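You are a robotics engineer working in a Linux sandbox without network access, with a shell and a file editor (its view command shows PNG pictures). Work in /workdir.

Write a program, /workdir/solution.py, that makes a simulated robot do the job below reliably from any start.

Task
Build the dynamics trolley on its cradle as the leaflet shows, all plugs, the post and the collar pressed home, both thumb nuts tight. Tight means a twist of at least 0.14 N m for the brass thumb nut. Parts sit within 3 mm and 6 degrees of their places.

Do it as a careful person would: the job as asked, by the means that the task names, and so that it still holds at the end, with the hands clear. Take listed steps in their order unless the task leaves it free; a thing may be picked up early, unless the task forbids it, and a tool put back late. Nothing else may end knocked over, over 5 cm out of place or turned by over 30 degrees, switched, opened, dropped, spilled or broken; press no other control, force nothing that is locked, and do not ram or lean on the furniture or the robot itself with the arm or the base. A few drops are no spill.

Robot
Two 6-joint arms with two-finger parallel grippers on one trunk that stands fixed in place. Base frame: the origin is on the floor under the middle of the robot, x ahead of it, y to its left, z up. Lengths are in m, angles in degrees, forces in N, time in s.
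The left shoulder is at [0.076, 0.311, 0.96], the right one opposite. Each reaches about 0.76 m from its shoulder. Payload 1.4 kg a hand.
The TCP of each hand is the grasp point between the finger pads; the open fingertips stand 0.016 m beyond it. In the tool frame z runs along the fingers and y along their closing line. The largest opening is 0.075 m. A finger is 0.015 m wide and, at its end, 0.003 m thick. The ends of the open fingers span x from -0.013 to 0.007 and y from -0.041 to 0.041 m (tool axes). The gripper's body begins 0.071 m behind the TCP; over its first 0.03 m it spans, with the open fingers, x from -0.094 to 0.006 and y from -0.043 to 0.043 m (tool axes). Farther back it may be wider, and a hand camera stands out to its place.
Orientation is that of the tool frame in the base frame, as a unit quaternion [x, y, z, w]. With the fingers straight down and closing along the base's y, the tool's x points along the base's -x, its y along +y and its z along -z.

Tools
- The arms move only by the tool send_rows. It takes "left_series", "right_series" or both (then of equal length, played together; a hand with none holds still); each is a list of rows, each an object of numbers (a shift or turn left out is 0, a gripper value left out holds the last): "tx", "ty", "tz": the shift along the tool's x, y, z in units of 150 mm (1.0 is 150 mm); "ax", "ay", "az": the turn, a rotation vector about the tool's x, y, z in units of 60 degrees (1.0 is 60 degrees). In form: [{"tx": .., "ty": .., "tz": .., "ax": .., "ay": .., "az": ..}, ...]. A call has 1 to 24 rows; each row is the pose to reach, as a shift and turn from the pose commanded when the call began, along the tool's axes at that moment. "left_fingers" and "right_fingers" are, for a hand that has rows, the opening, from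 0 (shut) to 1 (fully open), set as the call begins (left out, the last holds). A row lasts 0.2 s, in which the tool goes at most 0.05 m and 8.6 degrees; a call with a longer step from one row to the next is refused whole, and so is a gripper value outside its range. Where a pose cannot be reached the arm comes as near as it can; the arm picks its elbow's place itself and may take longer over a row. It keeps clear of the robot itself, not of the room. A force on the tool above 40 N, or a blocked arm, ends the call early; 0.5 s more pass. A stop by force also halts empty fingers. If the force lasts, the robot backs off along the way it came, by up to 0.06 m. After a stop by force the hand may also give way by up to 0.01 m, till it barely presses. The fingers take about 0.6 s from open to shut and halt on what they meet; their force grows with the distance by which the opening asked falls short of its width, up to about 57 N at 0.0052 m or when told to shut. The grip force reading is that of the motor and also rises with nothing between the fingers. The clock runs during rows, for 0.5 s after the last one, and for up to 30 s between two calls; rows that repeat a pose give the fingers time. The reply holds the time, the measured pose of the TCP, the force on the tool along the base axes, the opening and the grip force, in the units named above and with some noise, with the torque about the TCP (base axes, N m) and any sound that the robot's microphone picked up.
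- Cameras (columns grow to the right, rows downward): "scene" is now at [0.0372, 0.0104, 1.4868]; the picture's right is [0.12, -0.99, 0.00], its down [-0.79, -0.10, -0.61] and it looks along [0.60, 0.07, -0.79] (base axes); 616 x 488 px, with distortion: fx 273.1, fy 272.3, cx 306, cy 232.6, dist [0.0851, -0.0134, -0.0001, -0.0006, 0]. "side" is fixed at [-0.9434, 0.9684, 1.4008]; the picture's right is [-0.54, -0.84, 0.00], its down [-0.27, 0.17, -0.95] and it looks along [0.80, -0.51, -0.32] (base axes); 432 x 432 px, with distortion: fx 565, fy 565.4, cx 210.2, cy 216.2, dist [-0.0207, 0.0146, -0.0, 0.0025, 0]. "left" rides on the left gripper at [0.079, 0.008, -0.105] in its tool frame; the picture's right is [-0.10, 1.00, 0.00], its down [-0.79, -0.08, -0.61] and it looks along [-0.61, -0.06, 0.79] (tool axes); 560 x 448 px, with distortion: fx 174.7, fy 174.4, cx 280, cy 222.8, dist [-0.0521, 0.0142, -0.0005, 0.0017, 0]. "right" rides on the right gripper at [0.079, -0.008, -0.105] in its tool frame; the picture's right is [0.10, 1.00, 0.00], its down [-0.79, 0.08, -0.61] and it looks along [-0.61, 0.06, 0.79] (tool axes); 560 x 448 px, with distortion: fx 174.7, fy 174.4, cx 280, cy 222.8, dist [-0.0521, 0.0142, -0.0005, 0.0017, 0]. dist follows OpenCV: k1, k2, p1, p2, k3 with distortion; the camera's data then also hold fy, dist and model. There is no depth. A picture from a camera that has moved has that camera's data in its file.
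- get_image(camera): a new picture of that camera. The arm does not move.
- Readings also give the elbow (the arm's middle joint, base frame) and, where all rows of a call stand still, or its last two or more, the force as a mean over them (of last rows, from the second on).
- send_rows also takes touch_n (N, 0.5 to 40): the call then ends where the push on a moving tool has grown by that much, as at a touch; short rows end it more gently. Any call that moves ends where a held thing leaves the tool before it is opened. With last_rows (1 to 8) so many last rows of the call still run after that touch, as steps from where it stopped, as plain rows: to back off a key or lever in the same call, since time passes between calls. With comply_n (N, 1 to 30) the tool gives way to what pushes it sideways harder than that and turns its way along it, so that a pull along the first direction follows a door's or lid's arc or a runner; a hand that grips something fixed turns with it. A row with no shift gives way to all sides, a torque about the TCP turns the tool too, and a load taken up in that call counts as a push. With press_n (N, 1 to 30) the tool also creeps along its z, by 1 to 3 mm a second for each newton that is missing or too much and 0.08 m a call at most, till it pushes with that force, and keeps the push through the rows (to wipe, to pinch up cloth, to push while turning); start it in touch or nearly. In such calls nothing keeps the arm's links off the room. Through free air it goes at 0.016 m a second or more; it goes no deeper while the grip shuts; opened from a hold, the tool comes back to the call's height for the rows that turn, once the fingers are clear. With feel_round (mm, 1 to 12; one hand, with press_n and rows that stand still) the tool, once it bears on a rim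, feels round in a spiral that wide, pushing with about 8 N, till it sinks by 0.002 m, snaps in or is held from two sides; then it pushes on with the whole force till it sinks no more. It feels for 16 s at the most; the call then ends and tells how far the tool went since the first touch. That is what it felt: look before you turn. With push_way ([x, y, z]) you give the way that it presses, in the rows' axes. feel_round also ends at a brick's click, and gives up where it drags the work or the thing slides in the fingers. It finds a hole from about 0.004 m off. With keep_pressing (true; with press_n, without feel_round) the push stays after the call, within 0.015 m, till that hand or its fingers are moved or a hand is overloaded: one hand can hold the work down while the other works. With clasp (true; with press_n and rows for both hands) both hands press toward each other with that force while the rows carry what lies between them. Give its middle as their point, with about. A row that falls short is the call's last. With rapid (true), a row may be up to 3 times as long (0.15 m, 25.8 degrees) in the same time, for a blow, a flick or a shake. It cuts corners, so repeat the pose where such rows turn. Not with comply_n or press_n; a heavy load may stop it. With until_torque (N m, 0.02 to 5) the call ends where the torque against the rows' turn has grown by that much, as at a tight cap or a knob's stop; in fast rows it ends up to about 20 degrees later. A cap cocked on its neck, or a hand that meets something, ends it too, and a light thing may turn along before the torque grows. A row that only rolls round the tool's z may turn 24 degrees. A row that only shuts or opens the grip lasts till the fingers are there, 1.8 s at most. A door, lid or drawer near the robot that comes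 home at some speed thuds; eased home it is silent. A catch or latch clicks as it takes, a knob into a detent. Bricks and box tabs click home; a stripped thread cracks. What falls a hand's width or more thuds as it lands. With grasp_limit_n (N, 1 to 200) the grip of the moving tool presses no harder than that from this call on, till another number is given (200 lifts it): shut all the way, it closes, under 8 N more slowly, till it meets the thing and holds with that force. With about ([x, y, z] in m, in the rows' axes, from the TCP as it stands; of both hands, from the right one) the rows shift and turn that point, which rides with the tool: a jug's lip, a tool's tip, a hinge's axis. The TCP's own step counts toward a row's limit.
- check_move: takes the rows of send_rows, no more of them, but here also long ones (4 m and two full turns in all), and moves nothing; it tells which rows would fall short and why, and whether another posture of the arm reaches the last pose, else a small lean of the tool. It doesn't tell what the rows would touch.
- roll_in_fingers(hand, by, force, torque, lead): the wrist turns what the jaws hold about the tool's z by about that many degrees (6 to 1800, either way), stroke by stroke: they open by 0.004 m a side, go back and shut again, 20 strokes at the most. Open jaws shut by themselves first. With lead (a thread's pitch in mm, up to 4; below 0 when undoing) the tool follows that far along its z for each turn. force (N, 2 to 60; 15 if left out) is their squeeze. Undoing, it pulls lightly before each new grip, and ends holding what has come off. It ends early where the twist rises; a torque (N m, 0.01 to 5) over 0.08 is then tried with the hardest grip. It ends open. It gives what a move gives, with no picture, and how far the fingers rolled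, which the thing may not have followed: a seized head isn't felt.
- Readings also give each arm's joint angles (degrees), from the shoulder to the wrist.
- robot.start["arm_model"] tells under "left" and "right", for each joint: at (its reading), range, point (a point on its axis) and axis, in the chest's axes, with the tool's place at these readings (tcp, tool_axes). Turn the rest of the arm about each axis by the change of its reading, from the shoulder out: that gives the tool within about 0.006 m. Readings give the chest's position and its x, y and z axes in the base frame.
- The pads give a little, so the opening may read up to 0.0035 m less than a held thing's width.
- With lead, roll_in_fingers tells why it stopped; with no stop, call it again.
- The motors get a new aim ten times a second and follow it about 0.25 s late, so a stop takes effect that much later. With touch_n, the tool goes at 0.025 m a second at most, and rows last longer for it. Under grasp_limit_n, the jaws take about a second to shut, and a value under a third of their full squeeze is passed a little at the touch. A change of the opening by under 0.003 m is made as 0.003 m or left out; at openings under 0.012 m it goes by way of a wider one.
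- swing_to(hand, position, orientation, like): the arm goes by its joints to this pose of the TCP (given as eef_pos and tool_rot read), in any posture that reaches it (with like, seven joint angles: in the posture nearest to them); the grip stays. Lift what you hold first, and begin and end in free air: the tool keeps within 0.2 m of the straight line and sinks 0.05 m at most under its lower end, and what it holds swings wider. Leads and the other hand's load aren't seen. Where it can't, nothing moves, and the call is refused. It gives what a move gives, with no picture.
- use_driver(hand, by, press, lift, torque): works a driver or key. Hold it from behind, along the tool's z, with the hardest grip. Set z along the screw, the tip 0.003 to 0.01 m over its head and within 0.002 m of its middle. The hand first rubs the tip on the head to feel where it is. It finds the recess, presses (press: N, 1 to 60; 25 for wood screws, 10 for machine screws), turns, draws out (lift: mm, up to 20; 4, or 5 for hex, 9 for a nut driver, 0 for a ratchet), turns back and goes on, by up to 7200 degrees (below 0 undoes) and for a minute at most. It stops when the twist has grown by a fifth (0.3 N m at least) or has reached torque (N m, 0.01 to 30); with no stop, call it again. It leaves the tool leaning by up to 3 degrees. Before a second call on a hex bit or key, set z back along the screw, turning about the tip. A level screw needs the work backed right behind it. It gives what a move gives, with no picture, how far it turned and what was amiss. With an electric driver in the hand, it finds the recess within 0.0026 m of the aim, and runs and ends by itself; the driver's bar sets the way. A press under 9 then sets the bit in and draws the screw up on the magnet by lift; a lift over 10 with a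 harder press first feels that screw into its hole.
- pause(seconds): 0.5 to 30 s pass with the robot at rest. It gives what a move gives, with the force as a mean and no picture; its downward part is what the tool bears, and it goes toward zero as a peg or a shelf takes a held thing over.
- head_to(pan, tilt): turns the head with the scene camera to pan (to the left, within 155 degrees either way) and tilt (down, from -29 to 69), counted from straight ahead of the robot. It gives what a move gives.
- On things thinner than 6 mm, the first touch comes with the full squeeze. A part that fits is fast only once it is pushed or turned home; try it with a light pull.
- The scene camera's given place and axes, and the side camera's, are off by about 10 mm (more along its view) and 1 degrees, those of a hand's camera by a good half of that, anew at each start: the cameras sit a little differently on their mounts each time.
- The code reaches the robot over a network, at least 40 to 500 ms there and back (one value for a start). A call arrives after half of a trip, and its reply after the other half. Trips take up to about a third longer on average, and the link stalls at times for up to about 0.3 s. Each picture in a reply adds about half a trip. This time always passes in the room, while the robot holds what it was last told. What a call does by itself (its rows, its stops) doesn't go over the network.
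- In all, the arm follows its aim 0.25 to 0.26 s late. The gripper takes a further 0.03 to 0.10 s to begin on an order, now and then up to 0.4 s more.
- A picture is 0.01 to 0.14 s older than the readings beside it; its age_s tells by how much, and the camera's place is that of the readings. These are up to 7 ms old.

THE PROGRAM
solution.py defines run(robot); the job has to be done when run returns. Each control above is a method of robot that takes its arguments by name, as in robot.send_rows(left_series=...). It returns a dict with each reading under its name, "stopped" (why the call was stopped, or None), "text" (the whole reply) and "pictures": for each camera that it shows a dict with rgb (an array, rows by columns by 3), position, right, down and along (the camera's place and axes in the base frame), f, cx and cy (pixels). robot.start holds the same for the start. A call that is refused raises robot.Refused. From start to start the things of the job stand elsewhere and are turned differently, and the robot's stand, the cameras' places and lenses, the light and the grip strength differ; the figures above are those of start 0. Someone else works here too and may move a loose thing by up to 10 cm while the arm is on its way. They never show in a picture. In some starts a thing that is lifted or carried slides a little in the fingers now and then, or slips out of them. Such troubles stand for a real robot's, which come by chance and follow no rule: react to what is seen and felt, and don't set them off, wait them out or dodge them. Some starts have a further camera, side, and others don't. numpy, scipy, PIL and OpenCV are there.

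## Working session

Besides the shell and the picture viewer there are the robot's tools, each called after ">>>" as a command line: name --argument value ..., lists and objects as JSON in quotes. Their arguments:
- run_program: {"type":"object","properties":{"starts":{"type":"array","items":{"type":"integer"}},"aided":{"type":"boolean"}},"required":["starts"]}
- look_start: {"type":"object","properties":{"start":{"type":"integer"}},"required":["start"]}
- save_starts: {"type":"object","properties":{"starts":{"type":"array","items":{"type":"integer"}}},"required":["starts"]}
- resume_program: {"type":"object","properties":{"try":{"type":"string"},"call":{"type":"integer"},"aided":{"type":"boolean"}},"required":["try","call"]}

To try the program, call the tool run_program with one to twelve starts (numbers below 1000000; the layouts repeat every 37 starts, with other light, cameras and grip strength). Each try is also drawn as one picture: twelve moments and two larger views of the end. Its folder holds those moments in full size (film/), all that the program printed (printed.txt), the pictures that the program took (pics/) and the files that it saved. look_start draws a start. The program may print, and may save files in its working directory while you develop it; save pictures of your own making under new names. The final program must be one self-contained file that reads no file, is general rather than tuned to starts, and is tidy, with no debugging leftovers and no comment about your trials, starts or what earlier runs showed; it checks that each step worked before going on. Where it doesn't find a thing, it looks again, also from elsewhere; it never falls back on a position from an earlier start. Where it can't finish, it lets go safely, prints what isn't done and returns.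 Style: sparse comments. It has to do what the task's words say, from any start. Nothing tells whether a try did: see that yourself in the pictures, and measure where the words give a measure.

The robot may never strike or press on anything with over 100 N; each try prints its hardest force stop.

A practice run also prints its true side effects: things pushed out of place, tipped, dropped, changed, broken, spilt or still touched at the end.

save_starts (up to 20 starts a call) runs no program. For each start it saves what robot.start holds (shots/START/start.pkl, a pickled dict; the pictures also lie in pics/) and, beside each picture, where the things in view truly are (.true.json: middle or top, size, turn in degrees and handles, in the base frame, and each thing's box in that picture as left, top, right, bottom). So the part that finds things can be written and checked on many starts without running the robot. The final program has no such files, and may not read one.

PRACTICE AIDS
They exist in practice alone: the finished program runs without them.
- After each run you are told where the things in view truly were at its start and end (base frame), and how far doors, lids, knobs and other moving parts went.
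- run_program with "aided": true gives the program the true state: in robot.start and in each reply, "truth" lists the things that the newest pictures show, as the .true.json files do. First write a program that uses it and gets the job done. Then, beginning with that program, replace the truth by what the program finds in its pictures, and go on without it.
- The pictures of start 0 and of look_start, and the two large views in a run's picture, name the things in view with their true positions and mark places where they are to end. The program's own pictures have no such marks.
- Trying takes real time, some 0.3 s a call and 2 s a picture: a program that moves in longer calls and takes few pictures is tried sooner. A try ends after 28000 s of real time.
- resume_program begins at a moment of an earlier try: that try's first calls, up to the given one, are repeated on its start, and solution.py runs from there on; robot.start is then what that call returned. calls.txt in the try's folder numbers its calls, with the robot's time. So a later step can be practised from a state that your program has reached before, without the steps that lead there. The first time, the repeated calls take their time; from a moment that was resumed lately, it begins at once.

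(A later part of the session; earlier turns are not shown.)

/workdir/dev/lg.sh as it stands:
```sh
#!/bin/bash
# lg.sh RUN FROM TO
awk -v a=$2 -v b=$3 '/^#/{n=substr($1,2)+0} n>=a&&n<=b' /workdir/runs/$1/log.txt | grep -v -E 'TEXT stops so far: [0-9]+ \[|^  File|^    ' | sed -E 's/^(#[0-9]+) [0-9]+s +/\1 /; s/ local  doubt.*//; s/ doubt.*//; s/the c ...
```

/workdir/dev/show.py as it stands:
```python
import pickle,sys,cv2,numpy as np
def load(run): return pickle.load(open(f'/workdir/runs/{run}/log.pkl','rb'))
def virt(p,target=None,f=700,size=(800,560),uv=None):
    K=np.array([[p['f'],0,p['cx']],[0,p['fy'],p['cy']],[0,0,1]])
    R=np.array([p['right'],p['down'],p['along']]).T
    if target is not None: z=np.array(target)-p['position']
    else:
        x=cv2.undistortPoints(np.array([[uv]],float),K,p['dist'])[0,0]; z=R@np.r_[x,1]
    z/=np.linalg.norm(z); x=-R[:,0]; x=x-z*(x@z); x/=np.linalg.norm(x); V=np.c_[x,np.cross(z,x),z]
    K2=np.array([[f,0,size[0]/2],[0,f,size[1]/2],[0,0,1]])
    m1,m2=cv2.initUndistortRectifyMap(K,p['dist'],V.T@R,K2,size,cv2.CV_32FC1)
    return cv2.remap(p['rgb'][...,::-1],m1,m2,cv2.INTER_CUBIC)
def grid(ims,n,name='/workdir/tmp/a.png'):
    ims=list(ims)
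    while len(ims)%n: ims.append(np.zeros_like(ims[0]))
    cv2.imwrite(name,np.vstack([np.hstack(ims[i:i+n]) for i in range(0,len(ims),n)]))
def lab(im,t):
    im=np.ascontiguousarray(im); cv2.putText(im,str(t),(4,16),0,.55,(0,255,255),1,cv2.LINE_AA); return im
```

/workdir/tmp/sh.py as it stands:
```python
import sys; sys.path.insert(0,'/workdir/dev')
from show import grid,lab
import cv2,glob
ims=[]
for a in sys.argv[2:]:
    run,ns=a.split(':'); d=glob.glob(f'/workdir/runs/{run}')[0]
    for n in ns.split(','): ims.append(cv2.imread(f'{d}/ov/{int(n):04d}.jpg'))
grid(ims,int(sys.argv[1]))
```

View /workdir/tmp/a.png

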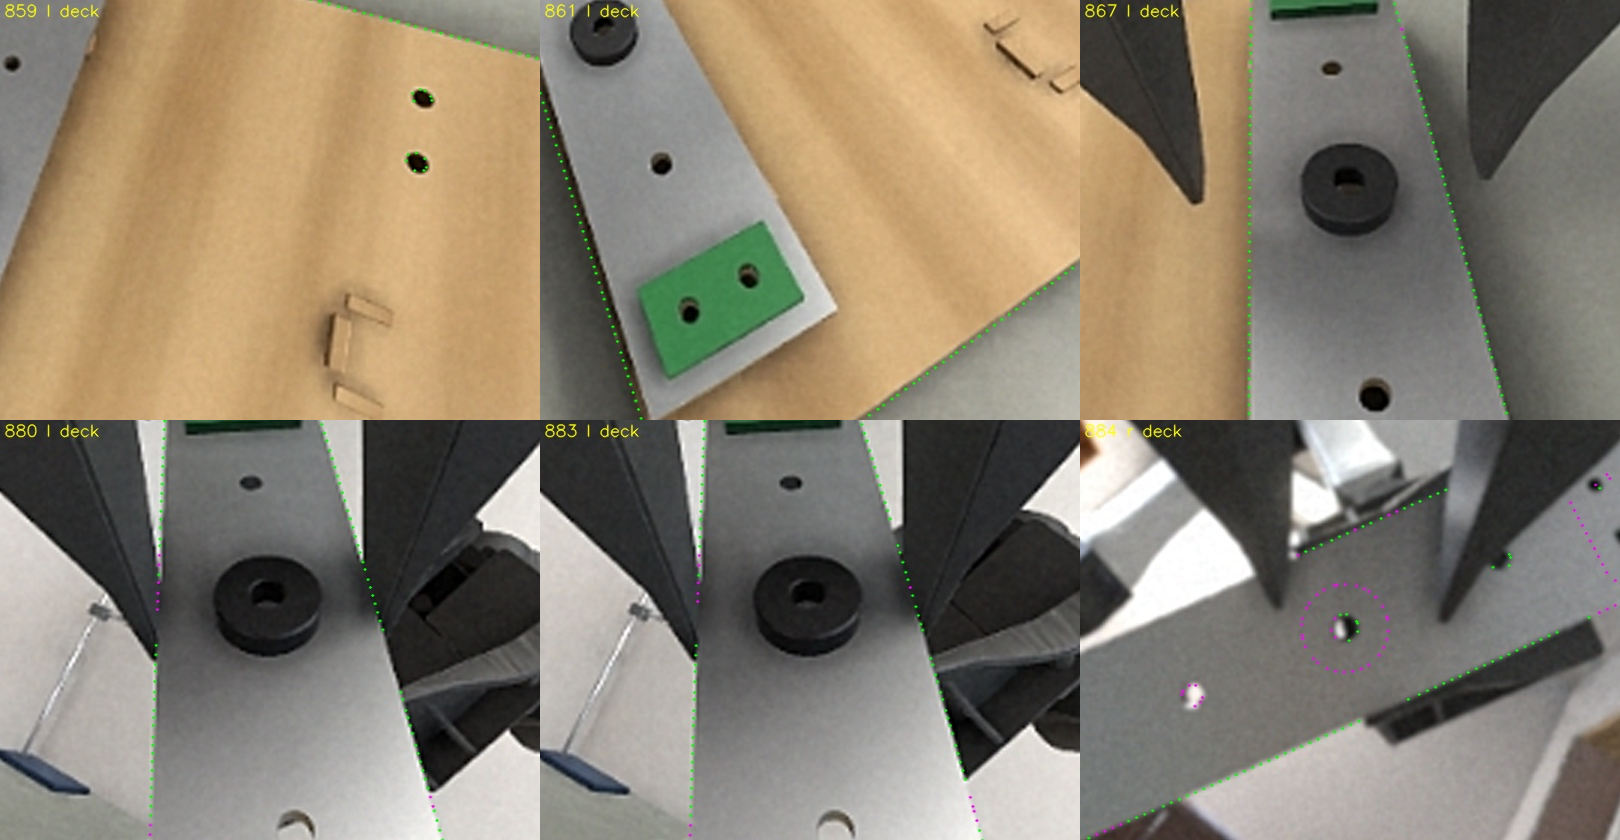

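```bash
cd /workdir && bash dev/lg.sh 057_start348 160 300 | cut -c1-200 | head -70; echo; bash dev/lg.sh 057_start346 15 45 | cut -c1-200; echo; bash dev/lg.sh 057_start347 15 50 | cut -c1-200; cat src/c_view.py | sed -n 1,75p
```

```text
#160 BEDDED True [0.5 0.2 0.1][0 0.1 -0.2] 0.53
#160 DONE 1 wheel set cpu 32
#163 PLAN ballast 4.6 [('l', 60, 49)] 3s
#165 look l board 0.80 ballast 0.25
#165 TROUBLE Trouble the ballast is not where it was approach2013<grasp2016<pick_up2740<bring2771<fit2852<act3003
Fitting the ballast, attempt 1: the ballast is not where it was.
#169 look l board 0.62 ballast 0.58
#171 look l board 0.84 ballast 0.63
#171 pins ballast kept
#171 PLAN ballast 4.7 [('l', 60, 49)] 0s
#173 look l board 0.81 ballast 0.23
#173 TROUBLE Trouble the ballast is not where it was approach2013<grasp2016<pick_up2740<bring2771<fit2852<act3003
Fitting the ballast, attempt 2: the ballast is not where it was.
#177 look l board 0.61 ballast 0.60
#179 look l board 0.84 ballast 0.65
#179 pins ballast kept
#179 PLAN ballast 5.0 [('l', 60, 49)] 1s
#181 look l board 0.82 ballast 0.21
#181 TROUBLE Trouble the ballast is not where it was approach2013<grasp2016<pick_up2740<bring2771<fit2852<act3003
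Fitting the ballast, attempt 3: the ballast is not where it was.
#185 look l board 0.60 ballast 0.60
#187 look l board 0.84 ballast 0.64
#187 pins ballast kept
#187 PLAN ballast 5.2 [('l', 60, 49)] 1s
#189 look l board 0.81 ballast 0.32
#191 look l board 0.87 ballast 0.49
#194 closed 59.4/60.0 [-0.8 0 -0.2][-0.2 -0.2 0.1]
#195 look l board 0.80 ballast 0.61
#203 locate lr 0.67 moved [-0.3 -1.0 -0.1][-1.7 1.1 1.9] T? 
#206 locate lr 0.63 moved [-0.1 0.1 -0.2][-0.2 -0.1 0.1] T? 
#206 square [0.4 -0.3 0][-0.3 -0.6 -2.1]
#212 settle 1.37 in 6
#212 ready [-0.4 0.8 15.6]6 T? F[1 -2 -2]
#213 sunk [-1.8 1.4 9.0]7 T? F[-6 4 -1]
#221 zigzag 8 [2.3 -4.6 9.8]5 T? F[-4 4 -0]
#222 ENTER ballast False [2.7 -3.4 8.9]5 T? F[1 -0 1] lean 47
#223 sunk [2.3 -3.6 12.4]5 T? F[5 -4 -5]
#226 locate lr 0.69 moved [0 1.4 -0.7][-1.1 -0.3 -0.3] T? 
#226 square [0 0 0][0 0 0]
#233 settle 1.76 in 6
#233 ready [1.0 -0.4 19.1]6 T? F[-1 1 -3]
#234 sunk [-0.9 -0.2 15.9]6 T? F[-2 2 -1]
#234 TROUBLE Trouble the ballast touches too soon lower2390<tip_in2458<insert2322<bring2779<fit2852<act3003
Fitting the ballast, attempt 4: the ballast touches too soon.
#246 look l cradle 0.62 ballast 0.71
#248 look l cradle 0.72 ballast 0.56
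#248 pins ballast kept
#248 PLAN ballast 5.2 [('l', 60, 49)] 1s
#251 look l cradle 0.66 ballast 0.82
#253 look l cradle 0.65 ballast 0.74
#260 closed 59.4/60.0 [0.7 0.1 0.2][0 -0.1 0.2]
#261 look l cradle 0.70 ballast 0.54
#267 locate lr 0.72 moved [1.0 0 0][-0.3 -0.3 -1.4] T? 
#270 locate lr 0.59 moved [-0.3 0.4 0][0.6 0 0.1] T? 
#270 square [-0.5 0.5 -0.1][0.5 0.4 2.0]
#275 ready [-0.7 1.2 15.1]6 T? F[2 -3 -3]
#276 sunk [-2.0 1.5 10.7]6 T? F[-5 3 -2]
#284 zigzag 8 [-1.5 -4.4 5.0]6 T? F[-4 5 0]
#286 gauge 3.5 [-1.6 -3.3 3.6]6 T? F[2 -4 4]
#286 ENTER ballast True [-1.6 -3.3 3.6]6 T? F[2 -4 4] lean 43
#289 gauge 0.8 [-0.4 -2.5 1.2]1 T? F[-1 -0 2]
#290 HOME ballast True [0.4 -3.4 5.7]1 T? F[-2 2 -2]
#293 look l cradle 0.58
#294 look r cradle 0.52
#294 locate lr 0.59 moved [-1.7 0.3 -4.2][1.1 0.6 0.4] T? 
#294 REVIEW ballast 0.59 [0.7 -0.4 -0.3]1 T?
#297 BEDDED True [0.3 0.3 0.2][0 0.1 0.1] 0.63
#297 DONE 2 ballast cpu 50

#16 look r cradle 0.61
#19 PLAN wheel set 2.9 [('l', 7, 5)] 6s
#21 look l board 0.78 wheel set 0.61
#23 look l board 0.78 wheel set 0.62
#31 closed 13.2/7.4 [0 1.2 0.2][-0.2 0.2 0]
#31 TROUBLE Trouble the left fingers missed the wheel set shut1970<close_on1998<close_on3040<grasp2016<pick_up2740<bring2771<fit2852<act3003
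Fitting the wheel set, attempt 1: the left fingers missed the wheel set.
#38 look l board 0.72 wheel set 0.67
#41 look l board 0.76 wheel set 0.60
#41 pins wheel set kept
#41 PLAN wheel set 3.2 [('r', 7, 53)] 2s

#16 look r cradle 0.65
#20 PLAN wheel set 3.1 [('l', 7, 20)] 3s
#22 look l board 0.80 wheel set 0.70
#26 look l board 0.85 wheel set 0.72
#33 settle 2.23 in 4
#37 closed 13.2/7.4 [1.0 2.2 1.6][-0.3 -0.1 0.3]
#37 TROUBLE Trouble the left fingers missed the wheel set shut1970<close_on1998<close_on3040<grasp2016<pick_up2740<bring2771<fit2852<act3003
Fitting the wheel set, attempt 1: the left fingers missed the wheel set.
#44 look l board 0.75 wheel set 0.75
#46 look l board 0.73 wheel set 0.69
#46 pins wheel set kept
#46 PLAN wheel set 3.8 [('l', 7, 20)] 1s
#48 look l board 0.77 wheel set 0.71
#50 look l board 0.83 wheel set 0.70
def tone(rgb):
    """Log brightness and two log colour ratios; their differences ignore exposure and tint."""
    log = np.log(rgb + np.float32(14))
    return log @ np.array([[0.2, 0.9, -0.45], [0.25, -0.9, -0.45], [0.1, 0, 0.9]], np.float32)


def likeness(tones, colour):
    return np.exp(-0.5 * (((tones - tone(np.array(colour))) / (0.25, 0.16, 0.22)) ** 2).sum(-1))


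def lookup(image, uv):
    flat = np.asarray(uv, np.float32).reshape(-1, 2)
    padded = np.zeros((len(flat) // 512 * 512 + 512, 2), np.float32)
    padded[:len(flat)] = flat
    out = cv2.remap(image, padded.reshape(-1, 512, 2), None, cv2.INTER_LINEAR, borderMode=cv2.BORDER_REPLICATE)
    return out.reshape(len(padded), -1)[:len(flat)].reshape(uv.shape[:-1] + (-1,))


class Picture:
    def __init__(self, data):
        self.rgb = np.asarray(data['rgb'], np.float32)
        self.f = np.array([data['f'], data.get('fy', data['f'])])
        self.middle = np.array([data['cx'], data['cy']])
        self.dist = np.array(data.get('dist', np.zeros(5)), float)
        self.size = np.array(self.rgb.shape[1::-1])
        self.stated = at(*np.array(data['position']) * 1000)
        self.stated[:3, :3] = Rotation.from_matrix(np.c_[data['right'], data['down'], data['along']]).as_matrix()
        self._tones = {}

    def tones(self, blur):
        if blur not in self._tones:
            self._tones[blur] = tone(cv2.GaussianBlur(self.rgb, (0, 0), blur))
        return self._tones[blur]

    def project(self, points):
        """Pixels of points in the camera's frame."""
        z = np.maximum(points[..., 2], 1e-3)
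        x, y = np.clip(points[..., 0] / z, -3, 3), np.clip(points[..., 1] / z, -3, 3)
        k1, k2, p1, p2, k3 = self.dist
        r2 = x * x + y * y
        s = np.minimum(r2, 5.0 if self.f[0] < 200 else 2.6)
        gain = 1 + s * (k1 + s * (k2 + s * k3))
        u = x * gain + 2 * p1 * x * y + p2 * (r2 + 2 * x * x)
        v = y * gain + 2 * p2 * x * y + p1 * (r2 + 2 * y * y)
        return np.stack([u, v], -1) * self.f + self.middle

    def rays(self, uv):
        K = np.array([[self.f[0], 0, self.middle[0]], [0, self.f[1], self.middle[1]], [0, 0, 1]])
        xy = cv2.undistortPoints(np.asarray(uv, float).reshape(-1, 1, 2), K, self.dist)[:, 0]
        return unit(np.c_[xy, np.ones(len(xy))])

    def slopes(self, camera, points):
        """Pixels of world points, and their change with a shift of the points."""
        local = apply(inv(camera), points)
        uv = self.project(local)
        return uv, np.stack([self.project(local + 0.01 * e) - uv for e in camera[:3, :3]], -1) * 100

    def inside(self, uv, margin=3):
        return ((uv > margin) & (uv < self.size - 1 - margin)).all(-1)


class Outline:
    """The visible colour edges of some of the bodies, as a camera should show them."""

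    def __init__(self, picture, camera, bodies, wanted, spacing=2.0, width=1.6):
        eye, back = camera[:3, 3], inv(camera)
        parts = []
        for b in wanted:
            shape, T = bodies[b]
            sight = shape.points - apply(inv(T), eye)
            facing = np.einsum('nkj,nj->nk', shape.faces, sight) < 0
            k = np.flatnonzero(np.where(shape.finish[shape.owner] @ (-1, 1) > 0, facing.any(1), facing[:, 0] != facing[:, 1]))
            local = apply(back @ T, shape.points[k])
            seen = (local[:, 2] > 15) & picture.inside(picture.project(local))
            k, local = k[seen], local[seen]
```

```bash
cd /workdir && bash dev/lg.sh 057_start351 180 900 | grep -v "ready\|sunk\|settle" | cut -c1-170 | head -130
```

```text
#180 locate lr 0.63 moved [0.2 -0.3 -0.8][-2.1 -0.1 -0.4] T? 
#183 locate lr 0.50 moved [0.2 0.5 0.5][1.3 -0.1 -0.2] T? 
#183 square [0.1 -0.1 0][-0.1 -0.1 -0.3]
#198 zigzag 8 [0.2 -3.7 5.9]4 T? F[-1 1 -1]
#200 gauge 2.8 [-1.1 -1.7 2.9]5 T? F[2 -1 1]
#200 ENTER ballast True [-1.1 -1.7 2.9]5 T? F[2 -1 1] lean 36
#203 gauge 0.4 [-0.2 -1.4 0.8]1 T? F[0 -1 2]
#204 HOME ballast True [1.1 -1.7 2.3]1 T? F[2 -1 -2]
#207 look l cradle 0.54
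#208 look r cradle 0.42
#208 locate lr 0.61 moved [-0.7 -2.2 -1.3][-1.7 0.2 -0.7] T? 
#208 REVIEW ballast 0.61 [-0.4 0.4 -0.4]2 T?
#210 BEDDED True [0.3 -0.3 0.1][-0.6 0.2 0.3] 0.53
#210 DONE 2 ballast cpu 34
#214 PLAN keeper 4.5 [('r', 17, 40)] 3s
#217 look r board 0.74 keeper 0.84
#220 look r board 0.68 keeper 0.72
#223 closed 17.2/17.2 [-0.8 -0.1 0.3][0.2 -0.3 -0.2]
#224 look r board 0.72 keeper 0.44
#231 locate rl 0.61 moved [-0.5 -0.1 0.9][-0.3 -0.9 0.1] T? 
#234 locate rl 0.55 moved [-0.3 0.1 -0.1][-0.9 0.2 -0.8] T? 
#247 swept 11 [-3.3 2.1 9.3]1 T? F[1 1 0]
#249 gauge inf [-5.0 0.5 7.2]1 T? F[2 -1 12]
#249 ENTER keeper False [-5.0 0.5 7.2]1 T? F[2 -1 12] lean 40
#270 swept 15 [0.3 0.2 8.4]0 T? F[1 3 -1]
#272 gauge 7.8 [-1.0 -1.9 5.5]1 T? F[1 -1 10]
#272 ENTER keeper False [-1.0 -1.9 5.5]1 T? F[1 -1 10] lean 40
#295 swept 18 [-0.5 0.1 8.6]1 T? F[-0 1 0]
#297 gauge 7.7 [-2.4 -0.9 5.1]1 T? F[2 -2 10]
#297 ENTER keeper False [-2.4 -0.9 5.1]1 T? F[2 -2 10] lean 40
#314 swept 11 [-0.8 0.9 8.7]0 T? F[-1 1 0]
#316 gauge 7.8 [-3.2 -2.0 5.2]1 T? F[0 0 9]
#316 ENTER keeper False [-3.2 -2.0 5.2]1 T? F[0 0 9] lean 40
#320 locate rl 0.61 moved [0.5 0.3 -0.2][-0.5 -0.9 -0.9] T? 
#336 swept 11 [-1.6 0.6 9.6]1 T? F[2 1 1]
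#338 gauge 9.2 [-2.9 -1.7 7.4]2 T? F[2 1 10]
#338 ENTER keeper False [-2.9 -1.7 7.4]2 T? F[2 1 10] lean 40
#357 swept 11 [-2.0 3.9 9.2]1 T? F[2 1 0]
#359 gauge 9.1 [-3.4 2.0 6.9]2 T? F[1 1 9]
#359 ENTER keeper False [-3.4 2.0 6.9]2 T? F[1 1 9] lean 40
#386 swept 18 [-0.6 -0.3 8.2]1 T? F[-1 2 -0]
#388 gauge 8.2 [-2.5 -2.7 5.7]1 T? F[-1 1 10]
#388 ENTER keeper False [-2.5 -2.7 5.7]1 T? F[-1 1 10] lean 41
#402 swept 11 [-0.7 2.8 8.9]1 T? F[-3 -1 1]
#404 gauge 9.1 [-1.9 -0.3 6.6]1 T? F[-0 1 9]
#404 ENTER keeper False [-1.9 -0.3 6.6]1 T? F[-0 1 9] lean 41
#408 locate rl 0.63 moved [-0.1 0.1 0.2][-0.6 0.3 -0.6] T? 
#429 swept 19 [-2.0 1.3 9.0]1 T? F[1 1 1]
#431 gauge 8.9 [-4.0 0.1 6.6]1 T? F[0 -1 11]
#431 ENTER keeper False [-4.0 0.1 6.6]1 T? F[0 -1 11] lean 41
#453 swept 15 [-0.9 -2.5 8.8]1 T? F[-1 1 -0]
#455 gauge 8.8 [-1.9 -4.6 6.4]1 T? F[0 -0 10]
#455 ENTER keeper False [-1.9 -4.6 6.4]1 T? F[0 -0 10] lean 40
#473 swept 10 [-2.8 5.8 8.7]1 T? F[0 -0 1]
#475 gauge inf [-4.6 4.2 6.5]2 T? F[-2 -1 10]
#475 ENTER keeper False [-4.6 4.2 6.5]2 T? F[-2 -1 10] lean 40
#493 swept 14 [1.6 -4.1 9.3]1 T? F[0 1 1]
#495 gauge inf [0 -5.5 6.7]1 T? F[-0 0 10]
#495 ENTER keeper False [0 -5.5 6.7]1 T? F[-0 0 10] lean 41
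#496 TROUBLE Trouble the keeper does not go in insert2331<bring2779<fit2852<act3003
Fitting the keeper, attempt 1: the keeper does not go in.
#501 PLAN keeper 2.2 [('r', 17, 41)] 0s
#510 scan 0.47 T?
#510 scan 0.47 T?
#510 scan 0.47 T?
#512 scan 0.48 T?
#512 EXAMINE moved [1.3 0.3 0.8][1.4 1.1 0.5] T? tilt 25 0.48
#518 locate rl 0.60 moved [-0.1 -0.1 -0.4][0.1 -1.0 -0.4] T? 
#521 locate rl 0.50 moved [-0.2 -0.3 -0.1][-0.6 -0.4 0] T? 
#543 swept 18 [-0.4 1.0 9.3]1 T? F[2 1 1]
#544 ENTER keeper False [-1.4 0 8.0]1 T? F[-1 -0 9] lean 41
#563 swept 10 [1.2 2.6 9.6]0 T? F[-2 0 0]
#564 ENTER keeper False [0.1 2.7 8.1]0 T? F[0 -0 11] lean 41
#585 swept 15 [-1.3 0.5 8.8]1 T? F[1 2 1]
#587 gauge 9.0 [-2.9 -0.8 6.5]2 T? F[1 1 11]
#587 ENTER keeper False [-2.9 -0.8 6.5]2 T? F[1 1 11] lean 40
#606 swept 11 [-1.6 2.9 9.0]2 T? F[-0 -0 2]
#608 gauge 9.6 [-3.3 1.4 6.9]2 T? F[1 -0 10]
#608 ENTER keeper False [-3.3 1.4 6.9]2 T? F[1 -0 10] lean 39
#612 locate rl 0.57 moved [0.1 -0.1 0.3][-0.4 0.4 0] T? 
#631 swept 15 [-0.5 0.5 9.6]1 T? F[3 2 2]
#632 ENTER keeper False [-1.6 0.2 8.5]1 T? F[0 0 11] lean 40
#652 swept 12 [-1.2 2.1 10.0]2 T? F[2 0 1]
#653 ENTER keeper False [-2.9 2.9 8.4]2 T? F[3 -0 10] lean 40
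#672 swept 10 [0 4.8 9.5]1 T? F[2 1 2]
#673 ENTER keeper False [-1.2 4.5 8.0]1 T? F[2 -1 12] lean 40
#695 swept 14 [1.0 -0.6 9.0]2 T? F[3 1 1]
#697 gauge 9.3 [-0.9 -0.6 6.6]3 T? F[4 -1 13]
#697 ENTER keeper False [-0.9 -0.6 6.6]3 T? F[4 -1 13] lean 39
#701 locate rl 0.53 moved [-0.1 0.1 -0.1][0.2 -0.7 -0.1] T? 
#719 swept 11 [-1.6 2.0 10.2]1 T? F[1 2 2]
#720 ENTER keeper False [-2.9 1.6 8.6]1 T? F[3 -1 12] lean 41
#737 swept 11 [-2.7 5.6 9.6]1 T? F[2 0 2]
#739 gauge inf [-4.3 3.5 7.2]2 T? F[1 1 11]
#739 ENTER keeper False [-4.3 3.5 7.2]2 T? F[1 1 11] lean 40
#757 swept 13 [-2.0 3.9 9.6]1 T? F[-0 1 1]
#758 ENTER keeper False [-3.1 3.2 8.3]1 T? F[2 -0 12] lean 42
#779 swept 12 [0.2 3.3 9.5]1 T? F[2 1 3]
#781 gauge 9.7 [-1.6 2.4 7.2]1 T? F[2 -1 11]
#781 ENTER keeper False [-1.6 2.4 7.2]1 T? F[2 -1 11] lean 41
#782 TROUBLE Trouble the keeper does not go in insert2331<bring2779<fit2852<act3003
Fitting the keeper, attempt 2: the keeper does not go in.
#797 look r cradle 0.49 keeper 0.81
#799 look r cradle 0.65 keeper 0.54
#799 pins keeper kept
#799 PLAN keeper 2.2 [('r', 17, 40)] 0s
#802 look r cradle 0.52 keeper 0.80
#804 look r cradle 0.57 keeper 0.75
#808 closed 17.2/17.2 [0.2 0 -0.1][0.3 0.1 -0.3]
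#809 look r cradle 0.58 keeper 0.52
#817 scan 0.66 T?
#817 scan 0.64 T?
#817 scan 0.55 T?
#819 scan 0.66 T?
#819 EXAMINE moved [0.3 0.6 1.3][1.8 1.3 0.7] T? tilt 33 0.66
#825 locate rl 0.53 moved [0.6 -0.2 0][0.1 -0.5 0.3] T? 
#828 locate rl 0.55 moved [0.2 -0.1 -0.2][-0.2 0.1 0.2] T? 
#847 swept 12 [0.6 1.5 9.5]0 T? F[1 1 0]
#849 gauge 10.3 [1.2 -0.1 7.7]1 T? F[1 -0 10]
#849 ENTER keeper False [1.2 -0.1 7.7]1 T? F[1 -0 10] lean 19
#875 swept 19 [0.3 -0.3 8.2]1 T? F[3 1 1]
#877 gauge 5.6 [0.6 -2.0 3.5]2 T? F[1 0 8]
#877 ENTER keeper True [0.6 -2.0 3.5]2 T? F[1 0 8] lean 18
#880 press [0 0 -11] [-1.8 -2.5 0.9]2 T? F[0 -0 15] [0 -0 15]
#881 TEXT heard: snap [1.0 0 19.4]
#881 press [0 0 -15] [-3.5 -2.9 -3.8]2 T? F[1 0 19] [1 0 19]
#883 HOME keeper True [-0.4 1.2 -0.3]2 T? F[2 -0 -1]
#886 BEDDED True [0.1 -0.5 0.4][-0.3 0.3 0.3] 0.40
#886 DONE 3 keeper cpu 72
#894 look l cradle 0.64
```

```bash
cd /workdir && python3 tmp/sh.py 3 057_start348:165,173,191 057_start350:184 057_start346:23 057_start347:26; grep -h "^#18[0-9]" runs/057_start350/log.txt | cut -c1-150; bash dev/lg.sh 057_start354 285 305 | cut -c1-170;  bash dev/lg.sh 057_start354 1505 1540 | cut -c1-200; bash dev/lg.sh 057_start355 800 825 | cut -c1-170
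```

```text
#182 258s PLAN ballast 1.9 [('l', 60, 20)] 1s
#184 263s   look l board 0.77 ballast -0.09
#184 263s TROUBLE Trouble the ballast is not where it was approach2013<grasp2016<pick_up2740<bring2771<fit2852<act3003
#188 268s   look l board 0.79 ballast 0.00
#286 look l cradle 9.00
#288 look l cradle 9.00
#288 pins keeper kept
#288 inspect keeper [365.0 202.0 758.0] 1.00 [368 200 748] [-0.90 0.42 0.03] T?
#288 PLAN keeper 9.3 [('l', 14, 7), ('r', 40, 138)] 1s
#291 look l wheel set 0.31 keeper 0.24
#291 TROUBLE Trouble the keeper is not where it was approach2013<grasp2016<pick_up2740<bring2771<fit2852<act3003
Fitting the keeper, attempt 1: the keeper is not where it was.
#296 look l wheel set 9.00 keeper 0.59
#298 look l wheel set 9.00 keeper 0.73
#298 pins keeper kept
#298 PLAN keeper 9.5 [('l', 14, 9), ('r', 40, 135)] 2s
#300 look l wheel set 0.61 keeper 0.60
#303 look l wheel set 0.60 keeper 0.66
#1506 BEDDED True [-0.1 1.0 0][0.2 -0.2 0] 0.49
#1506 DONE 14 clip cpu 182
#1509 PLAN collar 4.5 [('r', 24, 39)] 1s
#1511 look r board 0.83 collar 0.81
#1514 look r board 0.77 collar 0.82
#1521 settle 1.53 in 4
#1522 closed 21.6/24.0 [1.0 -0.1 0.7][-0.2 0.2 0.1]
#1523 look r board 0.85 collar 0.84
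#1525 FOLLOW [25.8 49.0 59.8 34.8 96.3 10.0] [0.3 -2.0 -0.4 0.2 0.1 0.1]
#1525 TROUBLE Trouble the right arm is held up follow1146<follow2999<travel1201<insert2318<bring2779<fit2852<act3003
Fitting the collar, attempt 1: the right arm is held up.
#1528 PLAN collar 3.1 [('r', 24, 42)] 0s
#1534 locate rl 0.88 moved [0.2 -0.1 0.1][0.5 -0.3 0.8] T? 
#1537 locate rl 0.87 moved [0 0.4 -0.1][-0.1 0.9 0.9] T? 
#1540 ready [1.3 0.3 27.1]1 T? F[-4 -1 -1]
#800 twists [0.03 0.06 0.07 0.05 0.08 0.04 0.08 0.08 0.06 0.11 0.19 0.30] 2190.0 19.5
#803 look l cradle 0.73 nut 0.63
#804 BEDDED True [0.2 0.9 -0.2][0.1 0.4 0] 0.59
#804 DONE 8 nut cpu 105
#807 PLAN nut 2.0 [('r', 21, 0)] 1s
#809 look r board 0.84 nut -0.01
#809 TROUBLE Trouble the nut is not where it was approach2013<grasp2016<pick_up2740<bring2771<fit2852<act3003
Fitting the nut, attempt 1: the nut is not where it was.
#813 look r board 0.78 nut 0.00
#815 look r board 0.73 nut 0.00
#820 look r cradle 0.58
#822 look r cradle 0.72
#822 pins nut kept
#822 inspect nut [374.0 -233.0 758.0] 0.95 [366 -228 769] [-0.02 0.00 1.00] T?
#822 PLAN nut 1.9 [('r', 21, 1)] 1s
#824 look r cradle 0.75 nut 0.80
```

View /workdir/tmp/a.png

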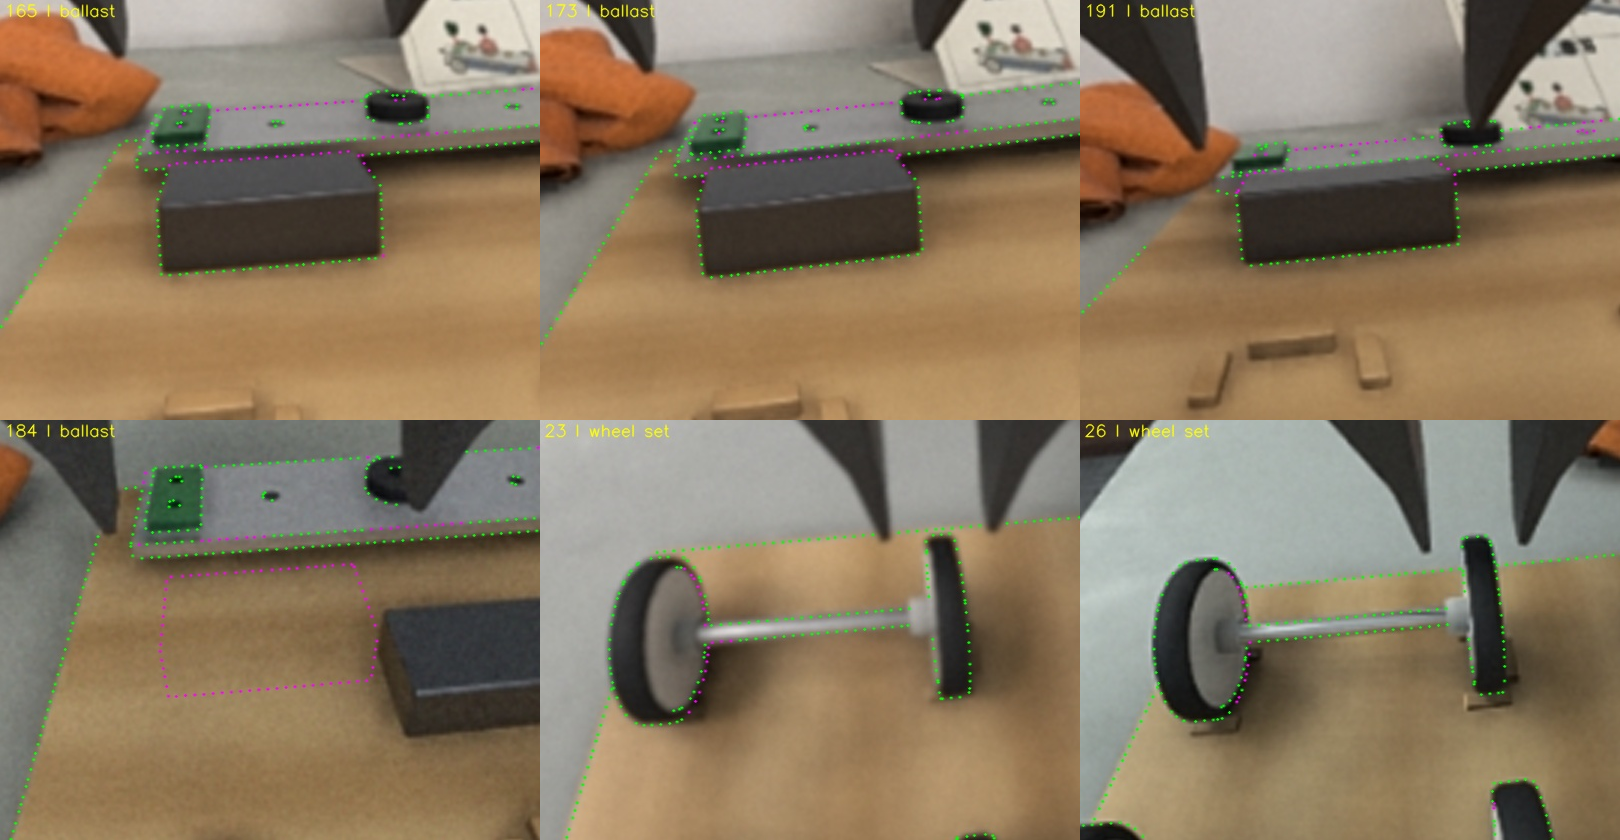

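```bash
cd /workdir && cat dev/rp.py && grep -n "def cast" -A32 src/a_geom.py && grep -n "def bodies" -A6 src/g_cell.py && grep -n "\.near\b" src/*.py; ls tmp/*.py | tail -40 | tr '\n' ' '; grep -l c332 tmp/*.py
```

```text
"""state(run, call): the builder as it was at that call of a dbg run (SRC must be that run's source)"""
from lib import *
import lib
Dev=talkative(TOP)
def state(run,until,hook=None,loud=False):
    d=f'/workdir/runs/{run}'; ns=[int(os.path.basename(f)[1:-4]) for f in glob.glob(d+'/s[0-9]*.pkl')]; n=max([k for k in ns if k<=until],default=0)
    r=Again(run,n,until); cwd=os.getcwd(); os.makedirs('/workdir/tmp/rp',exist_ok=True); os.chdir('/workdir/tmp/rp')
    with contextlib.redirect_stdout(sys.stdout if loud else open('log.txt','w')):
        if n: c=load(f'{d}/s{n}.pkl',r); del c.todo[0]
        else: c=Dev(r)
        if hook: hook(c)
        try:
            if not n: c.persist('looking round',lambda a:c.survey())
            while c.todo: c.mount(*c.todo[0]); del c.todo[0]
            c.persist('putting the board back',c.put_back)
        except Again.Halt: pass
    os.chdir(cwd); return c
def wire(hand,items,centre,half=45,S=6):
    pic,cam=hand.picture,hand.camera.pose; u,v=pic.project(apply(inv(cam),centre)).astype(int)
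    im=cv2.resize(np.clip(pic.rgb[v-half:v+half,u-half:u+half,::-1],0,255).astype(np.uint8),None,fx=S,fy=S,interpolation=cv2.INTER_CUBIC)
    for pts,col in items:
        for q in (pic.project(apply(inv(cam),pts))-(u-half,v-half)+.5)*S: cv2.circle(im,tuple(int(x) for x in q),1,col,-1)
    return cv2.rotate(im,cv2.ROTATE_180)
def circle(T,x,y,z,r): return apply(T,np.array([(x+r*np.cos(a),y+r*np.sin(a),z) for a in np.arange(0,6.28,.3)]))
191:def cast(origin, rays, bodies):
192-    """For each ray the first hit among (shape, pose) pairs: body, solid and colour, as lit from above."""
193-    depth = np.full(len(rays), np.inf)
194-    body, solid = np.full((2, len(rays)), -1)
195-    colour = np.full((len(rays), 3), -1.0)
196-    for b, (shape, T) in enumerate(bodies):
197-        o = (origin - T[:3, 3]) @ T[:3, :3]
198-        c = shape.centre - o
199-        chosen = np.arange(len(rays))
200-        if c @ c > shape.radius ** 2:
201-            chosen = np.flatnonzero(rays @ (T[:3, :3] @ c) > np.sqrt(c @ c - shape.radius ** 2))
202-            if not len(chosen):
203-                continue
204-        d = rays[chosen] @ T[:3, :3]
205-        c = shape.centres - o
206-        reach = (c * c).sum(1) - shape.radii ** 2
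207-        near = c @ d.T > np.where(reach > 0, np.sqrt(np.abs(reach)), -np.inf)[:, None]
208-        for k in np.flatnonzero(near.any(1)):
209-            planes = shape.solids[k].planes
210-            rate = planes[:, :3] @ d[near[k]].T
211-            t = -(planes[:, :3] @ o + planes[:, 3])[:, None] / np.where(rate == 0, 1e-12, rate)
212-            entries = np.where(rate < 0, t, -np.inf)
213-            enter = entries.max(0)
214-            i = chosen[near[k]]
215-            hit = (enter > 0) & (enter < np.where(rate < 0, np.inf, t).min(0)) & (enter < depth[i])
216-            i, light = i[hit], 0.79 + 0.28 * (planes[entries[:, hit].argmax(0), :3] @ T[2, :3])
217-            light *= 1 + shape.solids[k].glint * (1 - T[2, 2] ** 2)
218-            depth[i], body[i], solid[i], colour[i] = enter[hit], b, k, shape.colours[k] * light[:, None]
219-    return body, solid, colour
23:    def bodies(self):
24-        return self.hands + self.things + [self.table, self.room]
25-
26-    def take_picture(self, hand):
27-        name = hand.name if hand else 'scene'
28-        picture = Picture(self.robot.get_image(camera=name)['pictures'][name])
29-        if hand:
src/h_find.py:224:            part.near = part.middle
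src/h_find.py:271:            like *= 0.3 + 0.7 * np.exp(-(norm((grid - part.near)[..., :2]) / 200) ** 4)
tmp/r6.py tmp/raw.py tmp/reach.py tmp/rec.py tmp/rel.py tmp/rot.py tmp/rows.py tmp/rp.py tmp/s1.py tmp/s2.py tmp/s3.py tmp/sh.py tmp/shade.py tmp/sk.py tmp/slim.py tmp/snap.py tmp/solution_037dbg.py tmp/solution_042post.py tmp/sw.py tmp/sw2.py tmp/t.py tmp/t1.py tmp/t2.py tmp/t3.py tmp/t36.py tmp/t4.py tmp/t41.py tmp/t42.py tmp/t50.py tmp/t51.py tmp/t52.py tmp/tab.py tmp/tail.py tmp/tr.py tmp/v.py tmp/vv.py tmp/wt.py tmp/x1.py tmp/yaw.py tmp/z.py tmp/r5.py
```

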